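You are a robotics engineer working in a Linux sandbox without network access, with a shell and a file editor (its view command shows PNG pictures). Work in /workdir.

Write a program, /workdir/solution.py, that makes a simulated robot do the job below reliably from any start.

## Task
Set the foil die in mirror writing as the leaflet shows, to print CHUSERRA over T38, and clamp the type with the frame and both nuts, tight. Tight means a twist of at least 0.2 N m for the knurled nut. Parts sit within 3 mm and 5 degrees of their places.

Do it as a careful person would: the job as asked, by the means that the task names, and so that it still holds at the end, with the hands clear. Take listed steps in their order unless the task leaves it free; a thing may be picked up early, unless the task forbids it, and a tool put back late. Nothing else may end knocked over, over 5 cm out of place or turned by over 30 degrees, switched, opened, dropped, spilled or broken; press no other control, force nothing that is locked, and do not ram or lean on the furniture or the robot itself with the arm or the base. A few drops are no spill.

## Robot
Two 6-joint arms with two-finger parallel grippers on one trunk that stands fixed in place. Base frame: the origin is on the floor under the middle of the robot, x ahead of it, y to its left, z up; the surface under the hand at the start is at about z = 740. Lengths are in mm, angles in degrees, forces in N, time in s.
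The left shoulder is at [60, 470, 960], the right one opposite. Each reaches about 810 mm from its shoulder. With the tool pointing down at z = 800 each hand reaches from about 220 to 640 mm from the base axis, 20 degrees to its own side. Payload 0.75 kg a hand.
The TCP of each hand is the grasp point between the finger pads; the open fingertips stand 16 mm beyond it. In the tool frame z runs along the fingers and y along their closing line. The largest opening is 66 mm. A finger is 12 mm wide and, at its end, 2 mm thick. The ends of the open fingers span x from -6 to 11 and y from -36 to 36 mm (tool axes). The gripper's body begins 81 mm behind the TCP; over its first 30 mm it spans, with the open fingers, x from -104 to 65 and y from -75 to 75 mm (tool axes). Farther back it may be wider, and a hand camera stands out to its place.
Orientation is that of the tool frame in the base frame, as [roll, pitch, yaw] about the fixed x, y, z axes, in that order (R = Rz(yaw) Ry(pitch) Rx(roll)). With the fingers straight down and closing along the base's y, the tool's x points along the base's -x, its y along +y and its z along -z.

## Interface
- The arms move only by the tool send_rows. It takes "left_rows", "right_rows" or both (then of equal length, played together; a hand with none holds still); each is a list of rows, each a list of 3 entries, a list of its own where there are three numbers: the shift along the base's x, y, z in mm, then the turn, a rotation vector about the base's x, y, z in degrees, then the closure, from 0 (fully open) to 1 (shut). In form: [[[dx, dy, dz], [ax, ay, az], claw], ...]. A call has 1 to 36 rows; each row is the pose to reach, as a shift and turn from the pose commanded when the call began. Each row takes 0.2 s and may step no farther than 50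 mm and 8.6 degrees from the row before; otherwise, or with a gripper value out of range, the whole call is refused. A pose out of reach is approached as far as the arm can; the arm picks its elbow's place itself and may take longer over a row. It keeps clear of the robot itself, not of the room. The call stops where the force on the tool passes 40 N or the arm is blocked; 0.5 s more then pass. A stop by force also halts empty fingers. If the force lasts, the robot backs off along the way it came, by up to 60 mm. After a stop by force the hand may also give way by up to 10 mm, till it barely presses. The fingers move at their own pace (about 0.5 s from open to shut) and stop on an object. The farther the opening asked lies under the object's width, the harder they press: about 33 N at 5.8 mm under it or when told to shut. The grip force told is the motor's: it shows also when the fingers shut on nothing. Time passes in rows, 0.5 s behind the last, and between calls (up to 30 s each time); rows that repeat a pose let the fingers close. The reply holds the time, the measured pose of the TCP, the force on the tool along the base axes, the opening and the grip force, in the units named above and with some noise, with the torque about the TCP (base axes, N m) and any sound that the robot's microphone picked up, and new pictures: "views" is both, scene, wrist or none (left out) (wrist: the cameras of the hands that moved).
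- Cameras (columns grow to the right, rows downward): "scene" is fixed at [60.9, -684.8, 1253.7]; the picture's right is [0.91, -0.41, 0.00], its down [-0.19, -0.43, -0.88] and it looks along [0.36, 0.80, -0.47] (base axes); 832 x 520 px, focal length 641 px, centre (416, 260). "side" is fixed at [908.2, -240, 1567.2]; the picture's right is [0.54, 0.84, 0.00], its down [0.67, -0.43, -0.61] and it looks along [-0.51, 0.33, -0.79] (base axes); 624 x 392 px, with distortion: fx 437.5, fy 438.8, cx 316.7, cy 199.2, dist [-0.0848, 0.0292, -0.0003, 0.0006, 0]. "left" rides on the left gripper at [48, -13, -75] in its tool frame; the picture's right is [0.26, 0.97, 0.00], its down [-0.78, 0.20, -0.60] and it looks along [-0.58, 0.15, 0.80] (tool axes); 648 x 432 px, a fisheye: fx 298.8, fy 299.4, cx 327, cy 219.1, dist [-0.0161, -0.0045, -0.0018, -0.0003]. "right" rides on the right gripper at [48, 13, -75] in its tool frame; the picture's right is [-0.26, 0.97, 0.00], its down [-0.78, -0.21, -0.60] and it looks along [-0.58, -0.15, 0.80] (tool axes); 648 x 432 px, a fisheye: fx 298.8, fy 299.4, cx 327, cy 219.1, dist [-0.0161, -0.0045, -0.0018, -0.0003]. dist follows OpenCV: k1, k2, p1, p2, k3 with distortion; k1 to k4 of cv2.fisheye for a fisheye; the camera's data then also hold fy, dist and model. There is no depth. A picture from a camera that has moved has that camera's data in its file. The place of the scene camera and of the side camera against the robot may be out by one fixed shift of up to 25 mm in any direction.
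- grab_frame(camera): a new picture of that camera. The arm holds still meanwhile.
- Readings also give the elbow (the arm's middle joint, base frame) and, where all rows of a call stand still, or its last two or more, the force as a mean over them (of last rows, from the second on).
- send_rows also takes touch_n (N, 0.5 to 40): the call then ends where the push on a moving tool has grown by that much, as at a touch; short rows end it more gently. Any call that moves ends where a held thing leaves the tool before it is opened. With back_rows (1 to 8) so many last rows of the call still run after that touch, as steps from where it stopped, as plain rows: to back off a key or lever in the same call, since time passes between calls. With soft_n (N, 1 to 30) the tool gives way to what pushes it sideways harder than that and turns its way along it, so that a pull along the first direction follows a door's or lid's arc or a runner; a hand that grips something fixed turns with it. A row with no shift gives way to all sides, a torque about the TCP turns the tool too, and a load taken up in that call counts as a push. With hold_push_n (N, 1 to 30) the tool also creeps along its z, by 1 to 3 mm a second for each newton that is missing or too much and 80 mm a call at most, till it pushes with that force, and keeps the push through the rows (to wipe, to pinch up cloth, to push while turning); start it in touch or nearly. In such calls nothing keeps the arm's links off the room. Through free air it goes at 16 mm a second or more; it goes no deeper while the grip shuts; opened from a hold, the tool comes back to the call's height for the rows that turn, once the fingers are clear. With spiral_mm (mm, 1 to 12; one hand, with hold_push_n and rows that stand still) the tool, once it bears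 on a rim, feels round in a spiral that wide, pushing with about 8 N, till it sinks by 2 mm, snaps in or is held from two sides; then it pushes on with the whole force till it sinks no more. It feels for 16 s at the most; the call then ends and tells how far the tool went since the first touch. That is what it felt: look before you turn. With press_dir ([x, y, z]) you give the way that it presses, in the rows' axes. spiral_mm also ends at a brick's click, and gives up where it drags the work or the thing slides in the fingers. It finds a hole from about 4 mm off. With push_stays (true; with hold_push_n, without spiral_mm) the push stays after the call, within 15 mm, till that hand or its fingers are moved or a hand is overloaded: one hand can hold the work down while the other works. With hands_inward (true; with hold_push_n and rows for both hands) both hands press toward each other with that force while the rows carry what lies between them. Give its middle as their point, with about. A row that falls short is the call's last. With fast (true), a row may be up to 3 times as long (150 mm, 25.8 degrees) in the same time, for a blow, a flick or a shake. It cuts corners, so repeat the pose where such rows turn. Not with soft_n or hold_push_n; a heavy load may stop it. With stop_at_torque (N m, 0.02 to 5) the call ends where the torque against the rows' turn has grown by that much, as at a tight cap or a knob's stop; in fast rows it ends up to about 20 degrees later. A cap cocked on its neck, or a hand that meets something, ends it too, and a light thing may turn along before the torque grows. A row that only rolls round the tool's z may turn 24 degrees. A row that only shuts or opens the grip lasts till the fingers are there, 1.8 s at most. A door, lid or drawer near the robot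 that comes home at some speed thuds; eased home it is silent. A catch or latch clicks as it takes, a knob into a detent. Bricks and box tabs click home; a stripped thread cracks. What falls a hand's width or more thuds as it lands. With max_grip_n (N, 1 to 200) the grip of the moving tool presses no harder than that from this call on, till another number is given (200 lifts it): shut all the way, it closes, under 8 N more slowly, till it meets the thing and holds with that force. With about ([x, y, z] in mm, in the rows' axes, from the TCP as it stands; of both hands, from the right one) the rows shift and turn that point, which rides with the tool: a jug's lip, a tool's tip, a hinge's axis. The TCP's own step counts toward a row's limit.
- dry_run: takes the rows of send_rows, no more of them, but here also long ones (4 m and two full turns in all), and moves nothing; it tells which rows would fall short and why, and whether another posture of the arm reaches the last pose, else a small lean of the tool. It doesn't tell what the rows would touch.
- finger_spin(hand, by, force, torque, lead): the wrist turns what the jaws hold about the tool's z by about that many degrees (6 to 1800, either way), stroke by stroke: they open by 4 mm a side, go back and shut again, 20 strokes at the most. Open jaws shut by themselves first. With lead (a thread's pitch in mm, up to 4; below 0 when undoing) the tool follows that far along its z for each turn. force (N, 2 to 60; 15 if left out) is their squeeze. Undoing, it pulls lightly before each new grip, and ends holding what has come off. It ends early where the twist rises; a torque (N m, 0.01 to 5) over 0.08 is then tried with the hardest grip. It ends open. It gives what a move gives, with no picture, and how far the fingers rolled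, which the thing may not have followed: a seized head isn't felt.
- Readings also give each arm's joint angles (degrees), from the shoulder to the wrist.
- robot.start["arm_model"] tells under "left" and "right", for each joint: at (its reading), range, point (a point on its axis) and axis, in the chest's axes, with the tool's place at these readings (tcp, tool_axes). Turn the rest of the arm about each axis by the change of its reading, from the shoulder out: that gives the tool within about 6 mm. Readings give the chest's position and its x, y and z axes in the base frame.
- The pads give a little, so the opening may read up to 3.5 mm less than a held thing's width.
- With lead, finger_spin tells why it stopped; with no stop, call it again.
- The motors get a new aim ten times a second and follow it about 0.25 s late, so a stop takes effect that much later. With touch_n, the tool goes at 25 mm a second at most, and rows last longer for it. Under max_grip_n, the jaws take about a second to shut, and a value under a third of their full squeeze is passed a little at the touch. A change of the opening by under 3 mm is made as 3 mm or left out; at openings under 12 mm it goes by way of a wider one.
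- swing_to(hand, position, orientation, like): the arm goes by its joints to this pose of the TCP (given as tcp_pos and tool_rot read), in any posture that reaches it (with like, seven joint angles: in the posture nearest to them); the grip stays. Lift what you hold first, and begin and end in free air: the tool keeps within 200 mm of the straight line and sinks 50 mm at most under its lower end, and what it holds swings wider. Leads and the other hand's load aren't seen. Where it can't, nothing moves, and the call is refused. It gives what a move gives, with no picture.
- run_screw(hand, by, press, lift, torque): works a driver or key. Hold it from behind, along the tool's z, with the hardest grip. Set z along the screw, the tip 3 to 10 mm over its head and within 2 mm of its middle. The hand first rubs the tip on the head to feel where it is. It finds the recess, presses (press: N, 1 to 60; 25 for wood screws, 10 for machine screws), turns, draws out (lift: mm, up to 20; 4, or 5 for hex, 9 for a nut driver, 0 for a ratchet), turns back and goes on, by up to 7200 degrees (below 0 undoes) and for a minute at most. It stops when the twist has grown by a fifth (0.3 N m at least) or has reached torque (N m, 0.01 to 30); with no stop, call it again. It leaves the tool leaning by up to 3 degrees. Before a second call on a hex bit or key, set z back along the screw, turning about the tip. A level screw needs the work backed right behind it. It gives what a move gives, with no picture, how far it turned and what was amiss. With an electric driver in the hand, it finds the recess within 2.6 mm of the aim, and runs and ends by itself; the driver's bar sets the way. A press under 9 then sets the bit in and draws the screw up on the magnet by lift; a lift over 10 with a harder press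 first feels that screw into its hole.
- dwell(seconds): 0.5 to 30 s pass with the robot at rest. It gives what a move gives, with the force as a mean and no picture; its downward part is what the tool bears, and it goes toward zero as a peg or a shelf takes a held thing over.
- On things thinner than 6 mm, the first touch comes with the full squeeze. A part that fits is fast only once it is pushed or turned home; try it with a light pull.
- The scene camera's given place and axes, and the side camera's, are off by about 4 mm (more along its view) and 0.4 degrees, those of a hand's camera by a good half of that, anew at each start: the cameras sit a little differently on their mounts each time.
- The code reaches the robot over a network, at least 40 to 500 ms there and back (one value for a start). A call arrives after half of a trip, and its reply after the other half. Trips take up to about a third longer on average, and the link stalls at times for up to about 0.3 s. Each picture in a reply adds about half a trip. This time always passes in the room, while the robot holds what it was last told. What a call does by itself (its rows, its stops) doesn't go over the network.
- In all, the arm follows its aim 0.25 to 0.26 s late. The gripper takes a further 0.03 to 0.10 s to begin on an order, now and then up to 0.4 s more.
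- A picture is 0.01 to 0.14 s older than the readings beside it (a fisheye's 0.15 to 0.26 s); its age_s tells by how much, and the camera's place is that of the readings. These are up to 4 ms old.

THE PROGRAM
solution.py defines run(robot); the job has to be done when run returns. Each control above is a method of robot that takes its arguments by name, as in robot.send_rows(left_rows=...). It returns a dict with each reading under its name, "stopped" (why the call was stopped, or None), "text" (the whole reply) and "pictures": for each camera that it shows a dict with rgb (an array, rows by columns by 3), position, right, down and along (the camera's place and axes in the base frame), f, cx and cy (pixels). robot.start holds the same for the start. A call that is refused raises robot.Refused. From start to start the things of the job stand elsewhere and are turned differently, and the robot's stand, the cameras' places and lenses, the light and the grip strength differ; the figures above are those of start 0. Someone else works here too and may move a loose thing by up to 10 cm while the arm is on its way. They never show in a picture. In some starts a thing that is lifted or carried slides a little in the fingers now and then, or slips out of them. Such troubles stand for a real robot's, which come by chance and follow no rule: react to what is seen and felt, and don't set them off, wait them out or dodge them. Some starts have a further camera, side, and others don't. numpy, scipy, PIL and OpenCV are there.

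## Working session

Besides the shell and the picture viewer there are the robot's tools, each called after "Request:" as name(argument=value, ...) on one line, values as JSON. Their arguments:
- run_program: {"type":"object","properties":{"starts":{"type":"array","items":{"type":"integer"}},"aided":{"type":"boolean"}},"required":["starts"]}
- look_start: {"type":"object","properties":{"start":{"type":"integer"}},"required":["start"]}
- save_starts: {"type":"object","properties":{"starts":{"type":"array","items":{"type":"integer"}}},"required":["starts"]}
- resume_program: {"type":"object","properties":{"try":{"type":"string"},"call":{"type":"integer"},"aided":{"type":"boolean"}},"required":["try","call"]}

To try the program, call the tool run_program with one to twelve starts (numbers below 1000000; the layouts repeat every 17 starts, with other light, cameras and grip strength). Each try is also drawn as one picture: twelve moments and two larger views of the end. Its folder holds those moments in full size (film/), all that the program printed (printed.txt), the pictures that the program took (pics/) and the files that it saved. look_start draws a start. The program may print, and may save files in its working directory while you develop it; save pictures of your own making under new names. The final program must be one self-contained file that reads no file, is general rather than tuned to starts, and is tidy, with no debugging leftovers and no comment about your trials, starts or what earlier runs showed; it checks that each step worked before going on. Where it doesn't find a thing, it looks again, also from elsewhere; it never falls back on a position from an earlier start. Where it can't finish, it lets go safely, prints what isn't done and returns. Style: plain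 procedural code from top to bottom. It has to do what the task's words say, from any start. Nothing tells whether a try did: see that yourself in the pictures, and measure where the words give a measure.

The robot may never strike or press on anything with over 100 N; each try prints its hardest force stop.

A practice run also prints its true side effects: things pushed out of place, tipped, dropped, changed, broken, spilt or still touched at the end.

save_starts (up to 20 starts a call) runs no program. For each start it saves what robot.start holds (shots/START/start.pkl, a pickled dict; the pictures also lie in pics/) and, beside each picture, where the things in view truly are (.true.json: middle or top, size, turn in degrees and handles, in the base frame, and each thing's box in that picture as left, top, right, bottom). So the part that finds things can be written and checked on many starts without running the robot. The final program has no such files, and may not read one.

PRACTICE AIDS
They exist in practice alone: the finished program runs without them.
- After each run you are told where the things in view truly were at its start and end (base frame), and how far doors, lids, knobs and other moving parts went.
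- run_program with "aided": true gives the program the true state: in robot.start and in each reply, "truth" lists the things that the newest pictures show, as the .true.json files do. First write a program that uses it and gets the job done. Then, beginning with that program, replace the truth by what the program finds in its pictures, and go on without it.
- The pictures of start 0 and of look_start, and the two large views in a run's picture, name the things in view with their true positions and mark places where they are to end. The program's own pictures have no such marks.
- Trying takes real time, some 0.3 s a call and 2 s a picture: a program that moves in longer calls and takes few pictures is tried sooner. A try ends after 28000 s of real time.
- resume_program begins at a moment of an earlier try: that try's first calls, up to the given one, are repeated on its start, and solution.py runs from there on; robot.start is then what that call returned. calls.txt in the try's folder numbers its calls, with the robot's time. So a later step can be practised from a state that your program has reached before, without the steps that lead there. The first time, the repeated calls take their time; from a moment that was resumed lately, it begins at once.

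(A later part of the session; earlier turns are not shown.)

```bash
cd /workdir && cat p/75_handle.py p/80_holder.py p/82_seat.py
```

```text
# ---------------------------------------------------------------- taking things up and setting them down

def overlook(arm, tool):
    """A pose back from a tool pose, from which the camera sees its place and in which the hand is clear."""
    pose = tool @ shift(-8, 0, -45)
    return raised(arm, pose, pose[2, 3] + max(8 - clearance(arm, pose, room_without(arm.load)), 0))


def still_there(thing, view):
    """Brings a thing's pose up to date from a close view. Tells whether the view shows it."""
    if thing.kind == "frame":
        spread = LEVEL if lean(thing.pose) < 3 else FREE
        return refit(thing, [view], spread, (9, 6, 4, 3, 2, 2)) > 0.5
    if thing.glyph and not lying(thing):
        score, _, glyph, pose = match_face(thing, view, WIDTHS)
        if score < 0.7 or glyph != thing.glyph:
            return False
        thing.pose = pose
        settle(thing, [view])
        return True
    if thing.kind == "nut":
        refit(thing, [view], FREE if thing.tipped else LEVEL, (10, 7, 5))
    settle(thing, [view])
    mark_solids(view)
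    return brass_covered([view], thing.kind, thing.pose[None])[1][0] > 0.4


def find_again(thing):
    """Looks for a thing that is not where it was thought to be."""
    spot = place(thing)
    if thing.kind in ("holder", "frame"):
        locate(thing, list(close_views(spot + 70 * UP, 3)))
    else:
        forget(thing)
        if not examine(spot):
            search(np.r_[spot[:2], MAT + 10])


def close_on(arm, tool, width):
    """Comes in along the fingers to a tool pose and shuts them. Tells whether they meet something of about that width."""
    land(arm, tool @ shift(0, 0, -20), 0.9, tool[:3, 2])
    move(arm, tool, pace=3)
    return abs(set_jaws(arm, 0) + 0.9 - width) < 2.8


def pull(arm, step, tolerance):
    """Slides what the fingers hold by a level step, making up for the give of the joints. Tells how far it went."""
    start = tool_pose(arm)[:3, 3]
    for _ in range(3):
        missing = (start + step - tool_pose(arm)[:3, 3]) * [1, 1, 0]
        if norm(missing) > tolerance:
            move(arm, shift(*missing) @ arm.goal)
    move(arm, tool_pose(arm))
    return (tool_pose(arm)[:3, 3] - start) * [1, 1, 0]


def pick(thing, plan):
    """Takes a thing up as planned. Tells whether it did; if not, it has learnt something that calls for a new plan."""
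    arm, expected = plan.arm, thing.pose
    set_jaws(arm, plan.jaws)
    view = look(arm, overlook(arm, thing.pose @ plan.grip @ plan.twist))
    if not still_there(thing, view):
        find_again(thing)
        return False
    change = difference(thing.pose, expected)
    if norm(change[:3]) > 10 or norm(change[3:]) > 5 or clear_up([view], around(place(thing), 45)) or thing not in S.things:
        return False
    tool = thing.pose @ plan.grip @ plan.twist
    if not close_on(arm, tool, plan.width):
        let_go(arm, plan.jaws)
        find_again(thing)
        return False
    x, _, z = (inverse(tool_pose(arm)) @ tool)[:3, 3]
    arm.load, arm.hold, arm.width = thing, shift(x, 0, z) @ inverse(plan.grip), opening(arm)
    move(arm, shift(0, 0, 30) @ arm.goal)
    return True


def holding(arm):
    return arm.load is not None and abs(opening(arm) - arm.width) < 3


def see_load(arm, view):
    """Finds how the load lies in the fingers, where it may have slid or swung."""
    thing, tool = arm.load, tool_pose(arm)
    if not holding(arm):
        raise Mishap("the load is lost")
    poses = [tool @ shift(*PAD + [x, 0, z]) @ turn(Y, swing) @ shift(*-PAD) @ arm.hold
             for x, z, swing in [(0, 0, 0), (3, 0, 0), (-3, 0, 0), (0, -3, 0), (0, 3, 0), (0, 6, 0), (0, 0, 12), (0, 0, -12)]]
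    refit_from(poses, thing, [view], [1, 5, 1, 2, 0.4, 2], (7, 5, 3, 2, 2), 0.03, axes=tool, pivot=apply(tool, PAD[None])[0])
    arm.hold = inverse(tool) @ thing.pose


def let_go(arm, jaws):
    """Opens the fingers and draws them back. Gives a view of what they have left."""
    set_jaws(arm, jaws)
    arm.load, tool = None, tool_pose(arm)
    move(arm, tool @ shift(0, 0, -22), overlook(arm, tool), pace=5, views="wrist")
    return new_view(arm)


def put_down(arm, plan):
    """Sets the load down on a free place of the mat."""
    thing = arm.load
    for _ in range(4):
        target = best_place(arm, plan)
        if target is None:
            raise Unfinished("no free place to set a part down")
        view = look(arm, overlook(arm, target @ inverse(arm.hold)))
        see_load(arm, view)
        view.clear &= ~painted(view, corners(thing), 8)
        if not find_bodies([view], around(target[:3, 3], 110 if thing.kind == "frame" else 35)):
            break
    tool = target @ inverse(arm.hold)
    move(arm, shift(0, 0, 10) @ tool, pace=5)
    move(arm, shift(0, 0, -3) @ tool, pace=2)
    thing.pose, thing.tipped = placed(target, (tool_pose(arm) @ arm.hold)[:3, 3]), False
    thing.pose = levelled(thing.pose, MAT) if lean(target) < 45 else rested(thing.pose[None], thing.shape.points)[0]
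    view = let_go(arm, min(arm.width + PLAY + 2, WIDEST))
    if thing.kind == "type" and standing(thing):
        read_face(thing, [view])
    if not still_there(thing, view) or thing.kind == "type" and standing(thing) and not thing.glyph:
        find_again(thing)


def set_aside(arm):
    """Sets down whatever the hand holds, upright if it can."""
    if holding(arm):
        postures = np.r_[UPRIGHT, LYING] if arm.load.kind == "type" else UPRIGHT
        places, left = free_places(arm.load, postures, 24, room_without(arm.load))
        put_down(arm, Record(places=places, left=left + lean(places) / 10, grip=inverse(arm.hold), width=arm.width))


def lower_load(arm):
    """Lowers whatever the hand holds onto what lies under it, and lets go."""
    if holding(arm):
        gap = headroom(room_without(arm.load).tight, tool_pose(arm) @ arm.hold, arm.load.shape.points)
        move(arm, shift(0, 0, -gap) @ tool_pose(arm))
        let_go(arm, min(arm.width + PLAY, WIDEST))


def recover():
    """After a mishap: lifts the hands clear, sets down what they still hold, and looks for what they have lost and for the holder."""
    for arm in S.arms:
        thing = arm.load
        if thing and not holding(arm):
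            thing.pose, arm.load = tool_pose(arm) @ arm.hold, None
        if arm.astray or thing:
            if not arm.load:
                set_jaws(arm, min(opening(arm) + PLAY, WIDEST))
            move(arm, raised(arm, arm.goal, max(MAT + 85, arm.goal[2, 3] + 10)))
            anchor(arm, arm.goal)
        if arm.load:
            set_aside(arm)
        elif thing:
            thing.pose[2, 3] = MAT
            find_again(thing)
    find_again(S.holder)


# ---------------------------------------------------------------- the holder

STUDS = np.array([(STUD_X, 0, 31), (-STUD_X, 0, 31)])
SPARES = ("6", "B", "O")


def movable():
    return [thing for thing in loose("type", "nut", "frame") if thing.glyph not in SPARES]


def see_holder(view, spot, twist=4):
    """Finds the holder's pose as this arm has to reckon with it near a spot, about which it may have turned."""
    set_pose(S.holder, levelled(S.holder.pose, MAT))
    known = S.holder.pose
    poses = [known, slid(S.holder, view, spot, twist)]
    if refit_from(poses, S.holder, [view], [0.2, 0.2, 2, 3, 3, 1.5], (9, 6, 4, 2.5, 2, 2), 0.08, pivot=spot) < 0.5:
        set_pose(S.holder, known)
        raise Mishap("the holder is not where it was")


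def stud_reach(poses):
    """How far the nearer arm has to reach to stand upright over the worse of the two studs."""
    wrists = apply(poses, STUDS) + (HAND - PAD[2]) * UP
    return np.min([norm(wrists - arm.shoulder - arm.error[6:]) for arm in S.arms], 0).max(-1)


def way_of_holder(targets):
    """Poses that the holder passes on its way to some targets."""
    step = difference(targets, S.holder.pose)
    return np.stack([shift(*(step[:, 3:] * share).T) @ S.holder.pose @ turn(Z, step[:, 2] * share) for share in (0.25, 0.5, 0.75, 1)], 1)


def gap_to_plate(thing, ways):
    """How near the holder, or the somewhat smaller frame, comes to a thing on each of some ways."""
    points = apply(inverse(ways), apply(thing.pose, thing.shape.points[::9]))
    return norm(np.maximum(np.abs(points[..., :2]) - HOLDER_SHAPE.points.max(0)[:2], 0)).min((1, 2))


def holder_target():
    """The nearest place on the mat where the arms reach both studs, with the least in the way."""
    x, y, yaw = grid(np.arange(-200, 61, 10), np.arange(-200, 201, 10), np.arange(-30, 31, 10))
    poses = shift(x, y, 0) @ levelled(S.holder.pose, MAT) @ turn(Z, yaw)
    overhang = lambda points: (np.abs(apply(inverse(S.mat.pose) @ poses, points)[..., :2]) - MAT_SIZE / 2).max((1, 2))
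    poses = poses[(overhang(STUDS) < -12) & (overhang(np.zeros((1, 3))) < -20) & (stud_reach(poses) < REACH - 16)]
    if not len(poses):
        raise Unfinished("no place where the holder is in reach")
    cost = norm(apply(poses, STUDS) - apply(S.holder.pose, STUDS)).mean(1) + 2 * np.maximum(overhang(HOLDER_SHAPE.boxes.reshape(-1, 3)) + 8, 0)
    for thing in loose("type", "nut", "frame"):
        gap = gap_to_plate(thing, way_of_holder(poses))
        cost += np.maximum(30 - gap, 0) * 20 if thing.glyph in SPARES else 25 * (gap < 16)
    return poses[cost.argmin()]


def drag(end, step):
    """Slides one end of the holder over the mat by its stud, with the fingers closing along the way if they can."""
    stud = apply(S.holder.pose, STUDS)[end]
    yaw, tilt = grid(np.arange(0, 360, 15), np.arange(-45, 46, 5))
    grips = turn(Z, yaw) @ DOWN @ turn(Y, tilt) @ shift(*-PAD)
    cost = (efforts(shift(*stud) @ grips, 22, room_without()) + efforts(shift(*stud + 1.4 * step) @ grips, 22, room_without(S.holder))
            - np.tile(np.abs(grips[:, :3, 1] @ unit(step)), 2))
    if np.isinf(cost.min()):
        raise Unfinished("the holder's studs are out of reach")
    arm, grip = easiest(cost, grips)
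    set_jaws(arm, 22)
    view = look(arm, overlook(arm, shift(*stud) @ grip))
    see_holder(view, stud)
    if not clear_up([view], around(stud + step, 110)):
        if close_on(arm, shift(*apply(S.holder.pose, STUDS)[end]) @ grip, 8.4):
            set_pose(S.holder, shift(*pull(arm, step, 4)) @ S.holder.pose)
        see_holder(let_go(arm, 22), apply(S.holder.pose, STUDS)[end], 20)


def way_is_clear(plate, way):
    """Tells whether a plate can slide through some poses. If not, it moves one thing out of their way."""
    S.reserved = list(apply(way, rectangle(102, -52, 52, HOLDER_TOP)[:, 0]))
    in_the_way = [thing for thing in movable() if thing is not plate and gap_to_plate(thing, way[None])[0] < 16]
    if in_the_way:
        advance(in_the_way[0], None)
    return not in_the_way


def rake_frame():
    """Draws the frame towards an arm, with the shut fingers in the higher of its windows."""
    yaw, tilt = grid(np.arange(0, 360, 15), np.arange(-40, 41, 5))
    window = lambda: max(apply(S.frame.pose, np.array([(0, ROW_Y, 4), (0, -ROW_Y, 4)])), key=lambda spot: spot[2])
    hooks = turn(Z, yaw) @ DOWN @ turn(Y, tilt) @ shift(0, 0, -FINGER_POINTS[:, 2].max())
    cost = efforts(shift(*window()) @ hooks, 0, room_without(S.frame))
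    if np.isinf(cost.min()):
        raise Unfinished("the frame is out of reach")
    arm, hook = easiest(cost, hooks)
    step = 35 * unit((arm.shoulder - window()) * [1, 1, 0])
    if way_is_clear(S.frame, shift(*step)[None] @ S.frame.pose):
        set_jaws(arm, WIDEST)
        if still_there(S.frame, look(arm, overlook(arm, shift(*window()) @ hook))):
            set_jaws(arm, 0)
            land(arm, shift(*window() + 15 * UP) @ hook, 1.2)
            move(arm, shift(*window() - 3 * UP) @ hook, pace=3)
            set_pose(S.frame, shift(*pull(arm, step, 6)) @ S.frame.pose)
            move(arm, shift(0, 0, 40) @ arm.goal)
            set_jaws(arm, WIDEST)
        find_again(S.frame)


def holder_in_reach():
    """One step of walking the holder, stud by stud, to where the arms reach it; its way is cleared first. Tells if it is there."""
    if stud_reach(S.holder.pose) < REACH - (10 if S.holder.target is not None else 4):
        S.holder.target, S.reserved = None, []
        return True
    if S.holder.target is None:
        S.holder.target = holder_target()
    if way_is_clear(S.holder, way_of_holder(S.holder.target[None])[0]):
        steps = (apply(S.holder.target, STUDS) - apply(S.holder.pose, STUDS)) * [1, 1, 0]
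        end = norm(steps).argmax()
        drag(end, unit(steps[end]) * np.clip(norm(steps[end]), 10, 30))
    return False


# ---------------------------------------------------------------- setting the type

ROLL = 6.0  # a type goes in leaning by this much, so that one edge of its foot finds the pocket's wall
PRESS = -2.5  # and is aimed this far under the pocket's floor


def rolled(seat, along, inside, height):
    """A leaning type's pose in the holder, by its low edge: along the row, inside the wall and above the rim."""
    return (seat.pose @ shift(along, seat.wall * (12.4 - inside), HOLDER_TOP - POCKET_FLOOR + height)
            @ turn(X, -seat.wall * ROLL) @ shift(0, -seat.wall * 12, 0))


def type_seats():
    """The places of the types in the holder. Mirror writing runs against the holder's x."""
    seats = []
    for text, row in (("CHUSERRA", ROW_Y), ("T38", -ROW_Y)):
        edge = sum(WIDTHS[glyph] + 0.6 for glyph in text) / 2
        for index, glyph in enumerate(text):
            last = index == len(text) - 1
            seat = Record(kind="type", name="type " + glyph, glyph=glyph, width=16, tilt=30, shyness=50 if last else 5, put=seat_type,
                          pose=shift(edge - 0.3 - WIDTHS[glyph] / 2, row, POCKET_FLOOR), wall=1 if S.holder.pose[0, 1] < 0 else -1,
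                          snug=min(0.4 + 0.6 * index, 1.3), last=last, tolerance=2.2)
            seat.ways = np.array([[rolled(seat, -5, 2, 0), seat.pose]])
            seats.append(seat)
            edge -= WIDTHS[glyph] + 0.6
    return seats


def in_holder(arm):
    """The load's pose in the holder's frame."""
    return inverse(S.holder.pose) @ tool_pose(arm) @ arm.hold


def tool_for(arm, pose):
    """The tool pose that gives the load a pose in the holder's frame."""
    return S.holder.pose @ pose @ inverse(arm.hold)


def aim_at(arm, pose):
    """Takes the load over a pose in the holder, and looks how both lie."""
    view = look(arm, overlook(arm, tool_for(arm, pose)))
    see_load(arm, view)
    see_holder(view, (S.holder.pose @ pose)[:3, 3])


def seat_type(arm, seat, attempt):
    """Dips the held type's low edge into the pocket, draws it to the wall, rights it and slides it up to its neighbour.

    The last type of a row has no room to slide in the pocket, so it slides up just above the rim.
    """
    thing, entry = arm.load, 2 + attempt if seat.last else -9
    upright = lambda along: tool_for(arm, seat.pose @ shift(along, 0, PRESS))
    down = lambda: in_holder(arm)[2, 3] < POCKET_FLOOR + 3
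    aim_at(arm, rolled(seat, -9, 2.2, 0))
    land(arm, tool_for(arm, rolled(seat, -9, 2.2, 26)), 0.8)
    move(arm, tool_for(arm, rolled(seat, -9, 2.2, 3)), pace=3)
    if seat.last:
        land(arm, tool_for(arm, rolled(seat, entry, 2.2, 3)), 9, S.holder.pose[:3, 0], 0)
    move(arm, *(tool_for(arm, rolled(seat, entry, inside, -4.7)) for inside in (2.2, -2.3)), upright(entry), pace=1.5)
    for beyond in () if seat.last else (1, 2.5, 4):
        if down() and in_holder(arm)[0, 3] < seat.pose[0, 3] + seat.snug - 1.6:
            move(arm, upright(entry), upright(seat.snug + beyond), pace=1.5)
    if not down():
        move(arm, shift(0, 0, 34) @ arm.goal)
        return False
    if seat.last:
        move(arm, upright(0), pace=1.5)
    thing.pose, thing.seat = S.holder.pose @ shift(in_holder(arm)[0, 3], *seat.pose[1:3, 3]), seat
    check_type(thing, let_go(arm, 26))
    return True


def offset(thing):
    """How far a seated type stands from its place, along its row."""
    return (inverse(S.holder.pose @ thing.seat.pose) @ thing.pose)[0, 3]


def face_sights(thing, views):
    """For each view that shows a seated type's face: how far from its place it seems to be, and the slope of the line of sight."""
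    for view in views:
        see_holder(view, place(thing))
        score, _, _, pose = match_face(thing, view, [thing.glyph], 15)
        spot, eye = (inverse(S.holder.pose @ thing.seat.pose) @ [pose, view.pose])[:, :3, 3]
        if score > 0.7 and pose[:3, 0] @ thing.pose[:3, 0] > 0:
            yield spot[:2], (eye - spot)[:2] / (eye[2] - TYPE_HEIGHT)


def check_type(thing, *views):
    """Tells whether a type stands down in its pocket, as views from two sides agree. If not, it counts as loose again."""
    seat, sights = thing.seat, []
    for spot, slope in face_sights(thing, chain(views, close_views(place(thing) + 15 * UP, 4))):
        for other_spot, other_slope in sights:
            (x, y), base = (spot + other_spot) / 2, norm(slope - other_slope)
            if base > 0.35 and norm(spot - other_spot) < 0.5 + 2.5 * base and abs(y) < 1.7:
                thing.pose = S.holder.pose @ seat.pose @ shift(x, 0, 0)
                return True
        sights.append((spot, slope))
    thing.seat = None
    if len(sights) > 1:
        lines = np.concatenate([np.c_[np.eye(2), -slope] for _, slope in sights])
        thing.pose = S.holder.pose @ seat.pose @ shift(*np.linalg.lstsq(lines, np.ravel([spot for spot, _ in sights]), None)[0])
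    else:
        find_again(thing)
    return False


def slide_type(thing):
    """Grips a seated type again and slides it to its place."""
    grips, widths, _ = grips_on(thing)
    cost = np.where(np.tile(widths == 16, 2), efforts(thing.pose @ grips, 26, room_without(thing)), np.inf)
    thing.seat.tolerance += 0.2
    if np.isfinite(cost.min()):
        arm, grip = easiest(cost, grips)
        set_jaws(arm, 26)
        see_holder(look(arm, overlook(arm, thing.pose @ grip)), place(thing))
        if close_on(arm, thing.pose @ grip, 16):
            thing.pose = shift(*pull(arm, -offset(thing) * S.holder.pose[:3, 0], 1)) @ thing.pose
        check_type(thing, let_go(arm, 26))


def rows_in_order(seats):
    """Looks along both rows and slides a type that stands far from its place. Tells whether all stand in theirs."""
    if not all(map(fill, seats)):
        return False
    views = [view for x in (25, -25) for view in close_views(apply(S.holder.pose, np.array([[x, 0, STUD_TOP]]))[0], 2)]
    types = [thing for thing in of_kind("type") if thing.seat]
    if not all(check_type(thing, *sorted(views, key=lambda view: norm(view.pose[:3, 3] - place(thing)))) for thing in types):
        return False
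    excess, worst = best_of((abs(offset(thing)) - thing.seat.tolerance, thing) for thing in types)
    if excess > 0:
        slide_type(worst)
    return excess <= 0
```

```bash
cd /workdir && cat p/84_clamp.py p/90_job.py; cat build.sh res.sh sub.py tr.sh; cat exp/traces.py; cat d2.py
```

```text
# ---------------------------------------------------------------- clamping

FRAME_SEAT = POCKET_FLOOR + FOOT_HEIGHT
NUT_SEAT = FRAME_SEAT + 8
THREAD_START = STUD_TOP - 4
NUT_WIDTH, NUT_JAWS = 24.6, 33.0
# Twists at the wrist in N m, which include some friction of its joint: a nut is snug, is tight, is turned no further.
SNUG, TIGHT, UTMOST = 0.19, 0.3, 0.4


def clamp_seats():
    """The places of the frame and of the two nuts, these at the top of their threads."""
    frame = shift(0, 0, FRAME_SEAT)
    seats = [Record(kind="frame", name="the frame", glyph=None, width=60, tilt=20, shyness=0, put=seat_frame, pose=frame,
                    ways=frame[None, None])]
    for x, name in ((STUD_X, "the first nut"), (-STUD_X, "the second nut")):
        nut = shift(x, 0, THREAD_START)
        seats.append(Record(kind="nut", name=name, glyph=None, width=NUT_WIDTH, tilt=10, shyness=0, put=seat_nut, pose=nut,
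                            ways=nut @ turn(Z, np.arange(0, 360, 30))[:, None]))
    return seats


def feel_in(arm):
    """Lets the hand feel round for the hole and push the load home."""
    S.reply = S.robot.send_rows(**{arm.name + "_rows": [[[0, 0, 0], [0, 0, 0], arm.closure]] * 2},
                                hold_push_n=5, spiral_mm=3, press_dir=[0, 0, -1])
    restart(arm)
    arm.astray = True


def put_over_studs(arm, pose):
    """Lowers the load over the studs to a pose in the holder. Tells whether it got there; if not, it is lifted again."""
    over = placed(pose, np.r_[pose[:2, 3], STUD_TOP + 7])
    land(arm, tool_for(arm, over), 0.9)
    move(arm, tool_for(arm, shift(0, 0, -15) @ over), pace=1.5)
    if in_holder(arm)[2, 3] > STUD_TOP - 1.4:
        feel_in(arm)
    elif pose[2, 3] < THREAD_START:
        move(arm, tool_for(arm, shift(0, 0, -3) @ pose), pace=2)
    if in_holder(arm)[2, 3] < pose[2, 3] + 2.6 and holding(arm):
        return True
    move(arm, shift(0, 0, 30) @ arm.goal)
    return False


def height_on_studs(thing, view, likely):
    """How high in the holder a view shows the frame or a nut; infinite if it does not show it over its studs."""
    see_holder(view, place(thing))
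    x, lowest = (0, FRAME_SEAT) if thing.kind == "frame" else (thing.seat.pose[0, 3], NUT_SEAT)
    poses = [S.holder.pose @ shift(x, 0, height) for height in (likely, *np.arange(lowest, STUD_TOP + 3, 4))]
    share = refit_from(poses, thing, [view], [0.3, 0.3, 0.3, 0.3, 0.3, 3], (4, 3, 2, 2), 0.05)
    return (inverse(S.holder.pose) @ thing.pose)[2, 3] if share > 0.5 else np.inf


def sits_at(thing, view, height):
    """Whether the frame or a nut is down on its studs to about a height, by a view or else by further ones."""
    return any(height_on_studs(thing, one, height) < height + 3.5 for one in chain([view], close_views(place(thing) + 15 * UP, 3)))


def seat_frame(arm, seat, attempt):
    frame = arm.load
    aim_at(arm, shift(0, 45 * (-1) ** attempt, 0) @ seat.pose)
    if not put_over_studs(arm, seat.pose):
        return False
    frame.pose = S.holder.pose @ seat.pose
    if sits_at(frame, let_go(arm, WIDEST), FRAME_SEAT):
        frame.pose, frame.seat = S.holder.pose @ seat.pose, seat
    else:
        find_again(frame)
    return True


def seat_nut(arm, seat, attempt):
    nut, ways = arm.load, seat.ways[:, 0]
    pose = ways[effort(arm, tool_for(arm, ways), NUT_JAWS, room_without(nut)).argmin()]
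    aim_at(arm, pose)
    if not put_over_studs(arm, pose):
        return False
    nut.pose, nut.seat = S.holder.pose @ seat.pose, seat
    if not sits_at(nut, let_go(arm, NUT_JAWS), THREAD_START):
        nut.seat = None
        find_again(nut)
    return True


def reach_round(nut, height):
    """Brings open jaws round a nut on its stud, upright. Gives the arm and the angle by which it has room to turn."""
    for span in (90, 45):
        yaws = np.arange(0, 360, 7.5) - np.linspace(0, span, 5)[:, None]
        tools = shift(nut.seat.pose[0, 3], 0, height) @ turn(Z, yaws) @ DOWN @ shift(-0.5, 0, -PAD[2])
        cost = efforts(S.holder.pose @ tools, NUT_JAWS, room_without(nut)).mean(0)
        if np.isfinite(cost.min()):
            arm, tool = easiest(cost, tools[0])
            set_jaws(arm, NUT_JAWS)
            see_holder(look(arm, overlook(arm, S.holder.pose @ tool)), place(nut))
            land(arm, S.holder.pose @ shift(0, 0, 16) @ tool, 2)
            move(arm, S.holder.pose @ tool, pace=3)
            return arm, span
    raise Unfinished("the fingers have no room to turn a nut")


def stroke(arm, span, limit):
    """Turns the gripped nut clockwise with the wrist alone, in small steps once it resists. Gives the twist that it reached.

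    The stroke ends early at a limit of twist, or where the nut begins to pry the fingers open or to push the hand aside.
    """
    start, rest, angle, twists, narrowest = tool_pose(arm)[:3, 3], arm.aim, 0, [0.0], opening(arm)
    while angle < span:
        angle = min(angle + (22.5 if limit == SNUG and twists[-1] < SNUG - 0.04 else 4), span)
        play(arm, [rest - [0, 0, 0, 0, 0, angle * arm.side]], fast=True)
        twists.append(-forward(arm, read_joints(arm))[:3, 2] @ S.reply[arm.name + "_wrist_torque"])
        narrowest = min(narrowest, opening(arm))
        if np.mean(twists[-2:]) > limit or opening(arm) > narrowest + 0.6 or norm((tool_pose(arm)[:3, 3] - start)[:2]) > 2.5:
            break
    return np.convolve(twists, [0.5, 0.5], "valid").max()


def turn_nut(seat, wanted):
    """One round of strokes on a nut. Tells whether it is down on the frame and has taken the wanted twist.

    Turning lets the other joints creep, so the shoulder is eased off its friction and all aims counter the drift.
    """
    if not fill(seat):
        return False
    nut = next(thing for thing in S.things if thing.seat is seat)
    arm, span = reach_round(nut, NUT_SEAT + (7 if wanted == SNUG else 5))
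    q, centre, arm.direction[1] = joints_for(arm, arm.goal), arm.goal[:3, 3], 0
    rest = q - lag(arm, q)
    for _ in range(14 if wanted == SNUG else 2):
        play(arm, [rest] * 2, fast=True)
        gripped = abs(set_jaws(arm, 0) + 0.9 - NUT_WIDTH) < 2.8
        twist = stroke(arm, span, SNUG if wanted == SNUG else UTMOST) if gripped else 0
        set_jaws(arm, NUT_JAWS)
        arm.goal = tool_pose(arm)
        if not gripped or twist > wanted or norm(arm.goal[:3, 3] - centre) > 4:
            break
        rest = rest - (read_joints(arm) - q) * [0.4, 0.4, 0.4, 0.4, 0.4, 0]
    view = let_go(arm, NUT_JAWS)
    if not gripped and not sits_at(nut, view, THREAD_START):
        nut.seat = None
        find_again(nut)
    return twist > wanted and sits_at(nut, view, NUT_SEAT)


# ---------------------------------------------------------------- the job

def plan_clearing(thing, seat):
    """A neighbour that keeps the hand from a thing, and the plan to move it aside; or no plan."""
    neighbours = [other for other in near(thing, 200) if other in movable() or other.kind == "type" and other.seat and not S.frame.seat]
    neighbours.sort(key=lambda other: norm(place(other) - place(thing)))
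    for count, neighbour in enumerate(neighbours, 1):
        wanted = plan_move(thing, seat, neighbours[:count])
        if wanted:
            S.reserved = S.reserved + [apply(thing.pose @ wanted.grip @ wanted.twist, np.r_[BODY_POINTS, spread(FINGER_POINTS, WIDEST)])]
            plan = plan_move(neighbour, None)
            if plan:
                neighbour.seat = None
                return neighbour, plan
    return thing, None


def advance(thing, seat):
    """Moves a thing once: into its seat if it can, else to a better place; or first clears a neighbour out of its way."""
    plan = plan_move(thing, seat)
    if not plan:
        thing, plan = plan_clearing(thing, seat)
    if not plan and thing is S.frame:
        rake_frame()
    elif not plan:
        raise Unfinished("a part cannot be gripped")
    elif pick(thing, plan):
        if not plan.seat:
            put_down(plan.arm, plan)
        elif not any(seat.put(plan.arm, seat, attempt) for attempt in range(4)):
            raise Mishap("the part does not go in")


def strays(seat):
    """The types and nuts that lie loose on the holder. Types that follow an empty seat in its row are in its way, and count as such."""
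    for thing in of_kind("type"):
        if thing.seat and thing.seat.pose[1, 3] == seat.pose[1, 3] and thing.seat.pose[0, 3] < seat.pose[0, 3]:
            thing.seat = None
    return [thing for thing in movable() if thing is not S.frame and gap_to_plate(thing, S.holder.pose[None, None])[0] == 0]


def fill(seat):
    """One step towards having the right part in a seat. Tells whether it is there."""
    if not holder_in_reach():
        return False
    if any(thing.seat is seat for thing in S.things):
        return True
    spot, in_the_way = (S.holder.pose @ seat.pose)[:3, 3], strays(seat)
    matching = [thing for thing in loose(seat.kind) if thing.glyph == seat.glyph]
    unread = [thing for thing in loose("type") if not thing.glyph and seat.kind == "type"]
    if in_the_way:
        advance(in_the_way[0], None)
    elif matching:
        advance(min(matching, key=lambda thing: norm(place(thing) - spot)), seat)
    elif any(not thing.examined for thing in unread):
        examine(place(next(thing for thing in unread if not thing.examined)))
    elif unread:
        advance(max(unread, key=lambda thing: lean(thing.pose)), None)
    elif not search(spot) and not clear_up(survey()) and not search(spot):
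        raise Unfinished("the part was not found")
    return False


def persist(what, step, *arguments):
    """Repeats a step until it tells that all is done, getting over mishaps on the way."""
    troubled, S.task = False, what
    for _ in range(40):
        try:
            if troubled:
                recover()
                troubled = False
            if step(*arguments):
                return
        except (Mishap, S.robot.Refused):
            troubled = True
    raise Unfinished("too many tries")


def find_parts():
    views = get_bearings()
    locate(S.holder, views)
    locate(S.frame, views)
    clear_up(views)


def set_die(types, frame, nuts):
    for seat in types:
        persist("setting " + seat.name, fill, seat)
    persist("lining up the type", rows_in_order, types)
    for seat in (frame, *nuts):
        persist("putting on " + seat.name, fill, seat)
    for twist in (SNUG, TIGHT, TIGHT):
        for seat in nuts:
            persist("tightening " + seat.name, turn_nut, seat, twist)


def do_job():
    find_parts()
    persist("bringing the holder within reach", holder_in_reach)
    frame, *nuts = clamp_seats()
    set_die(type_seats(), frame, nuts)


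def run(robot):
    S.robot, S.reply, S.things, S.reserved, S.task = robot, robot.start, [], [], "finding the parts"
    S.arms = [Record(name=name, side=side, shoulder=np.array([60.0, 470 * side, 960]), error=np.zeros(9), bias=np.zeros((2, 6)),
                     direction=np.ones(6), closure=0.0, mat_colour=(0, 0), load=None, parked=True, astray=False)
              for name, side in (("left", 1), ("right", -1))]
    S.holder = Record(kind="holder", shape=HOLDER_SHAPE, pose=np.eye(4), glyph=None, seat=None, target=None)
    S.frame = Record(kind="frame", shape=FRAME_SHAPE, pose=np.eye(4), glyph=None, seat=None)
    try:
        do_job()
    except Exception as trouble:
        print(f"Not done: {S.task} and all that follows ({trouble}).")
    for step in (set_aside, lower_load, park):
        for arm in S.arms:
            with suppress(Mishap, Unfinished, robot.Refused):
                step(arm)
# build.sh [dev tail extra] ; no args -> clean build
cat p/*.py > solution.py
if [ -n "$1" ]; then python3 - "$@" <<'PY'
import sys
t=open('exp/spy.py').read().replace("exec(open('/workdir/exp/traces.py').read()) if 0 else None\n","").replace('TRACES\n',open('exp/traces.py').read()+''.join(open(f).read() for f in sys.argv[1:] if f!='dev'))
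open('solution.py','a').write(t)
PY
fi
python3 -c "import ast;ast.parse(open('solution.py').read())"
# res.sh statefile [extra]: dev build that resumes from a saved state
echo "def do_job(): resume('/workdir/$1')" > exp/x_go.py
bash build.sh dev exp/x_res.py exp/x_go.py $2
def sub(f,*pairs):
    import glob
    f=glob.glob(f'/workdir/p/{f}*.py')[0] if '/' not in f else f; s=open(f).read()
    for a,b in zip(pairs[::2],pairs[1::2]):
        assert s.count(a)==1,(f,s.count(a),a); s=s.replace(a,b)
    open(f,'w').write(s)
# tr.sh run from to [width]: condensed trace
grep -vE "find_bodies -> \[v[0-9]*\]\[\]|land ->|in_holder|find_plates \[" runs/$1/trace.txt | sed -E 's/ +/ /g; s/\[ /[/g; s/ \]/]/g' | awk -v a=$2 -v b=$3 '$1>=a && $1<=b' | cut -c1-${4:-150}
for n in ('examine','search','find_again','put_down','seat_type','seat_frame','seat_nut','drag','recover','advance','locate','slide_type','feel_in','rake_frame','plan_clearing'): trace(n,True)
trace('find_bodies',post=lambda r,*a:desc(a[0][-3:])+desc(r))
trace('plan_move',post=lambda r,*a:desc(r))
trace('still_there',post=lambda r,t,v:f'{r} {desc(v)} {desc(t)}')
trace('pick',post=lambda r,t,p:f'{r} width {opening(p.arm)}')
trace('land',post=lambda r,arm,pose,*a:f'miss {tool_pose(arm)[:3,3]-pose[:3,3]}')
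trace('see_load',post=lambda r,arm,v:f'{desc(v)} {desc(arm.load)} hold {arm.hold[:3,3]}')
_rf=refit_from; SHARE=[0]
def refit_from(*a,**k):
    SHARE[0]=_rf(*a,**k); return SHARE[0]
_sh=see_holder
def see_holder(v,*a):
    try: _sh(v,*a)
    finally:
        if not hasattr(v,'told') or SHARE[0]<.6: say('see_holder',desc(v),desc(S.holder),f's{SHARE[0]:.2f}'); v.told=1
trace('find_plate',post=lambda r,v,p,h:f'{r} {desc(p)}')
_fs=face_sights; SIGHTS=[]
def face_sights(t,views):
    SIGHTS.clear()
    for s in _fs(t,views): SIGHTS.append(s); yield s
trace('check_type',post=lambda r,t,*v:f'{t.glyph} {r} '+(f'{offset(t):.1f}' if r else desc(t))+' '+' '.join(f'{a}/{np.round(b*10).astype(int)}' for a,b in SIGHTS))
trace('height_on_studs',post=lambda r,t,v,l:f'{t.kind} {r:.1f} likely {l} s{SHARE[0]:.2f} {desc(v)} {desc(t)}')
_ih=in_holder; LASTIH=[0]
def in_holder(arm):
    r=_ih(arm)
    if LASTIH[0]!=len(LOG): say('in_holder ->',desc(r)); LASTIH[0]=len(LOG)
    return r
trace('stroke',post=lambda r,arm,span,l:f'{r:.2f} q5 {read_joints(arm)[5]:.0f}/{span} w {opening(arm)} f {S.reply[arm.name+"_finger_force"]} at {(inverse(S.holder.pose)@tool_pose(arm)@shift(0,0,14))[:3,3]}')
trace('turn_nut',post=lambda r,s,w:f'{s.name} {w} {r}')
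trace('holder_target',post=lambda r:f'{desc(r)} yaw {heading(r):.0f} from {desc(S.holder)} mat {desc(S.mat.pose)} {heading(S.mat.pose):.1f}')
_ps=persist
def persist(what,*a):
    say('=====',what); 
    try: _ps(what,*a)
    finally: snap(str(len(LOG)))
from dev import *
class Lazy(dict):
    def __missing__(s,n): s[n]=mkview(n); return s[n]
def mkview(n,margin=3):
    d=R.V[n]; arm=S.arms[d['arm']=='right']; arm.mat_colour=R.V[n]['colour']
    P=forward(arm,d['q']); rgb=np.ascontiguousarray(cv2.imread(f'{R.dir}/v{n}.png')[...,::-1])
    S.reply={'pictures':{arm.name:dict(rgb=rgb,f=d['focal'][0],fy=d['focal'][1],cx=d['centre'][0],cy=d['centre'][1],dist=d['lens'])},arm.name+'_tcp_pos':P[:3,3],arm.name+'_tool_rot':Rotation.from_matrix(P[:3,:3]).as_euler('xyz',degrees=True),arm.name+'_grip_width':d['opening']}
    v=new_view(arm,margin); v.n=n; v.truth=d['truth']; return v
R=Record()
def openrun(d):
    R.dir=d if '/' in d else 'runs/'+d; R.LOG,R.V,mat,A=pickle.load(open(R.dir+'/log.pkl','rb')); mkarms()
    for arm,a in zip(S.arms,A): arm.error,arm.mount,arm.bias=a; arm.load=None; arm.direction=np.ones(6)
    S.mat=Record(kind='mat',shape=MAT_SHAPE,pose=mat); S.reserved=[]; S.things=[]; R.v=Lazy(); return R.v
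def world(n):
    S.things=[]
    for kind,g,pose,seat,held in R.V[n]['things']:
        t=Record(kind=kind,glyph=g,pose=pose,seat=seat or None,examined=False,tipped=15<lean(pose)<60,shape=TYPE_SHAPES[g] if kind=='type' else dict(nut=NUT_SHAPE,holder=HOLDER_SHAPE,frame=FRAME_SHAPE)[kind]); S.things.append(t)
        if held: arm=S.arms[R.V[n]['arm']=='right']; arm.load=t; arm.hold=R.V[n]['hold']
        if kind=='holder': S.holder=t
def crop(v,p,im=None,r=60,sc=3):
    im=bgr(v) if im is None else im; k=im.shape[1]/648; c=(project(v,np.array(p,float))*k).astype(int); r=int(r*k)
    im=cv2.copyMakeBorder(im,r,r,r,r,cv2.BORDER_CONSTANT); c=np.clip(c,0,[648*k-1,432*k-1]).astype(int)
    return cv2.resize(im[c[1]:c[1]+2*r,c[0]:c[0]+2*r],None,fx=sc/k,fy=sc/k,interpolation=cv2.INTER_CUBIC)
def grey(a): return cv2.cvtColor(np.uint8(np.clip(a*127+127,0,255)),cv2.COLOR_GRAY2BGR)
def ds(x): return f"<{x.glyph or x.kind} {place(x)} yaw {heading(x.pose):.0f} lean {lean(x.pose):.0f}>" if x else 'None'
import types as _t; _t.Record=Record
def state(f): return pickle.load(open(f,'rb'))
```

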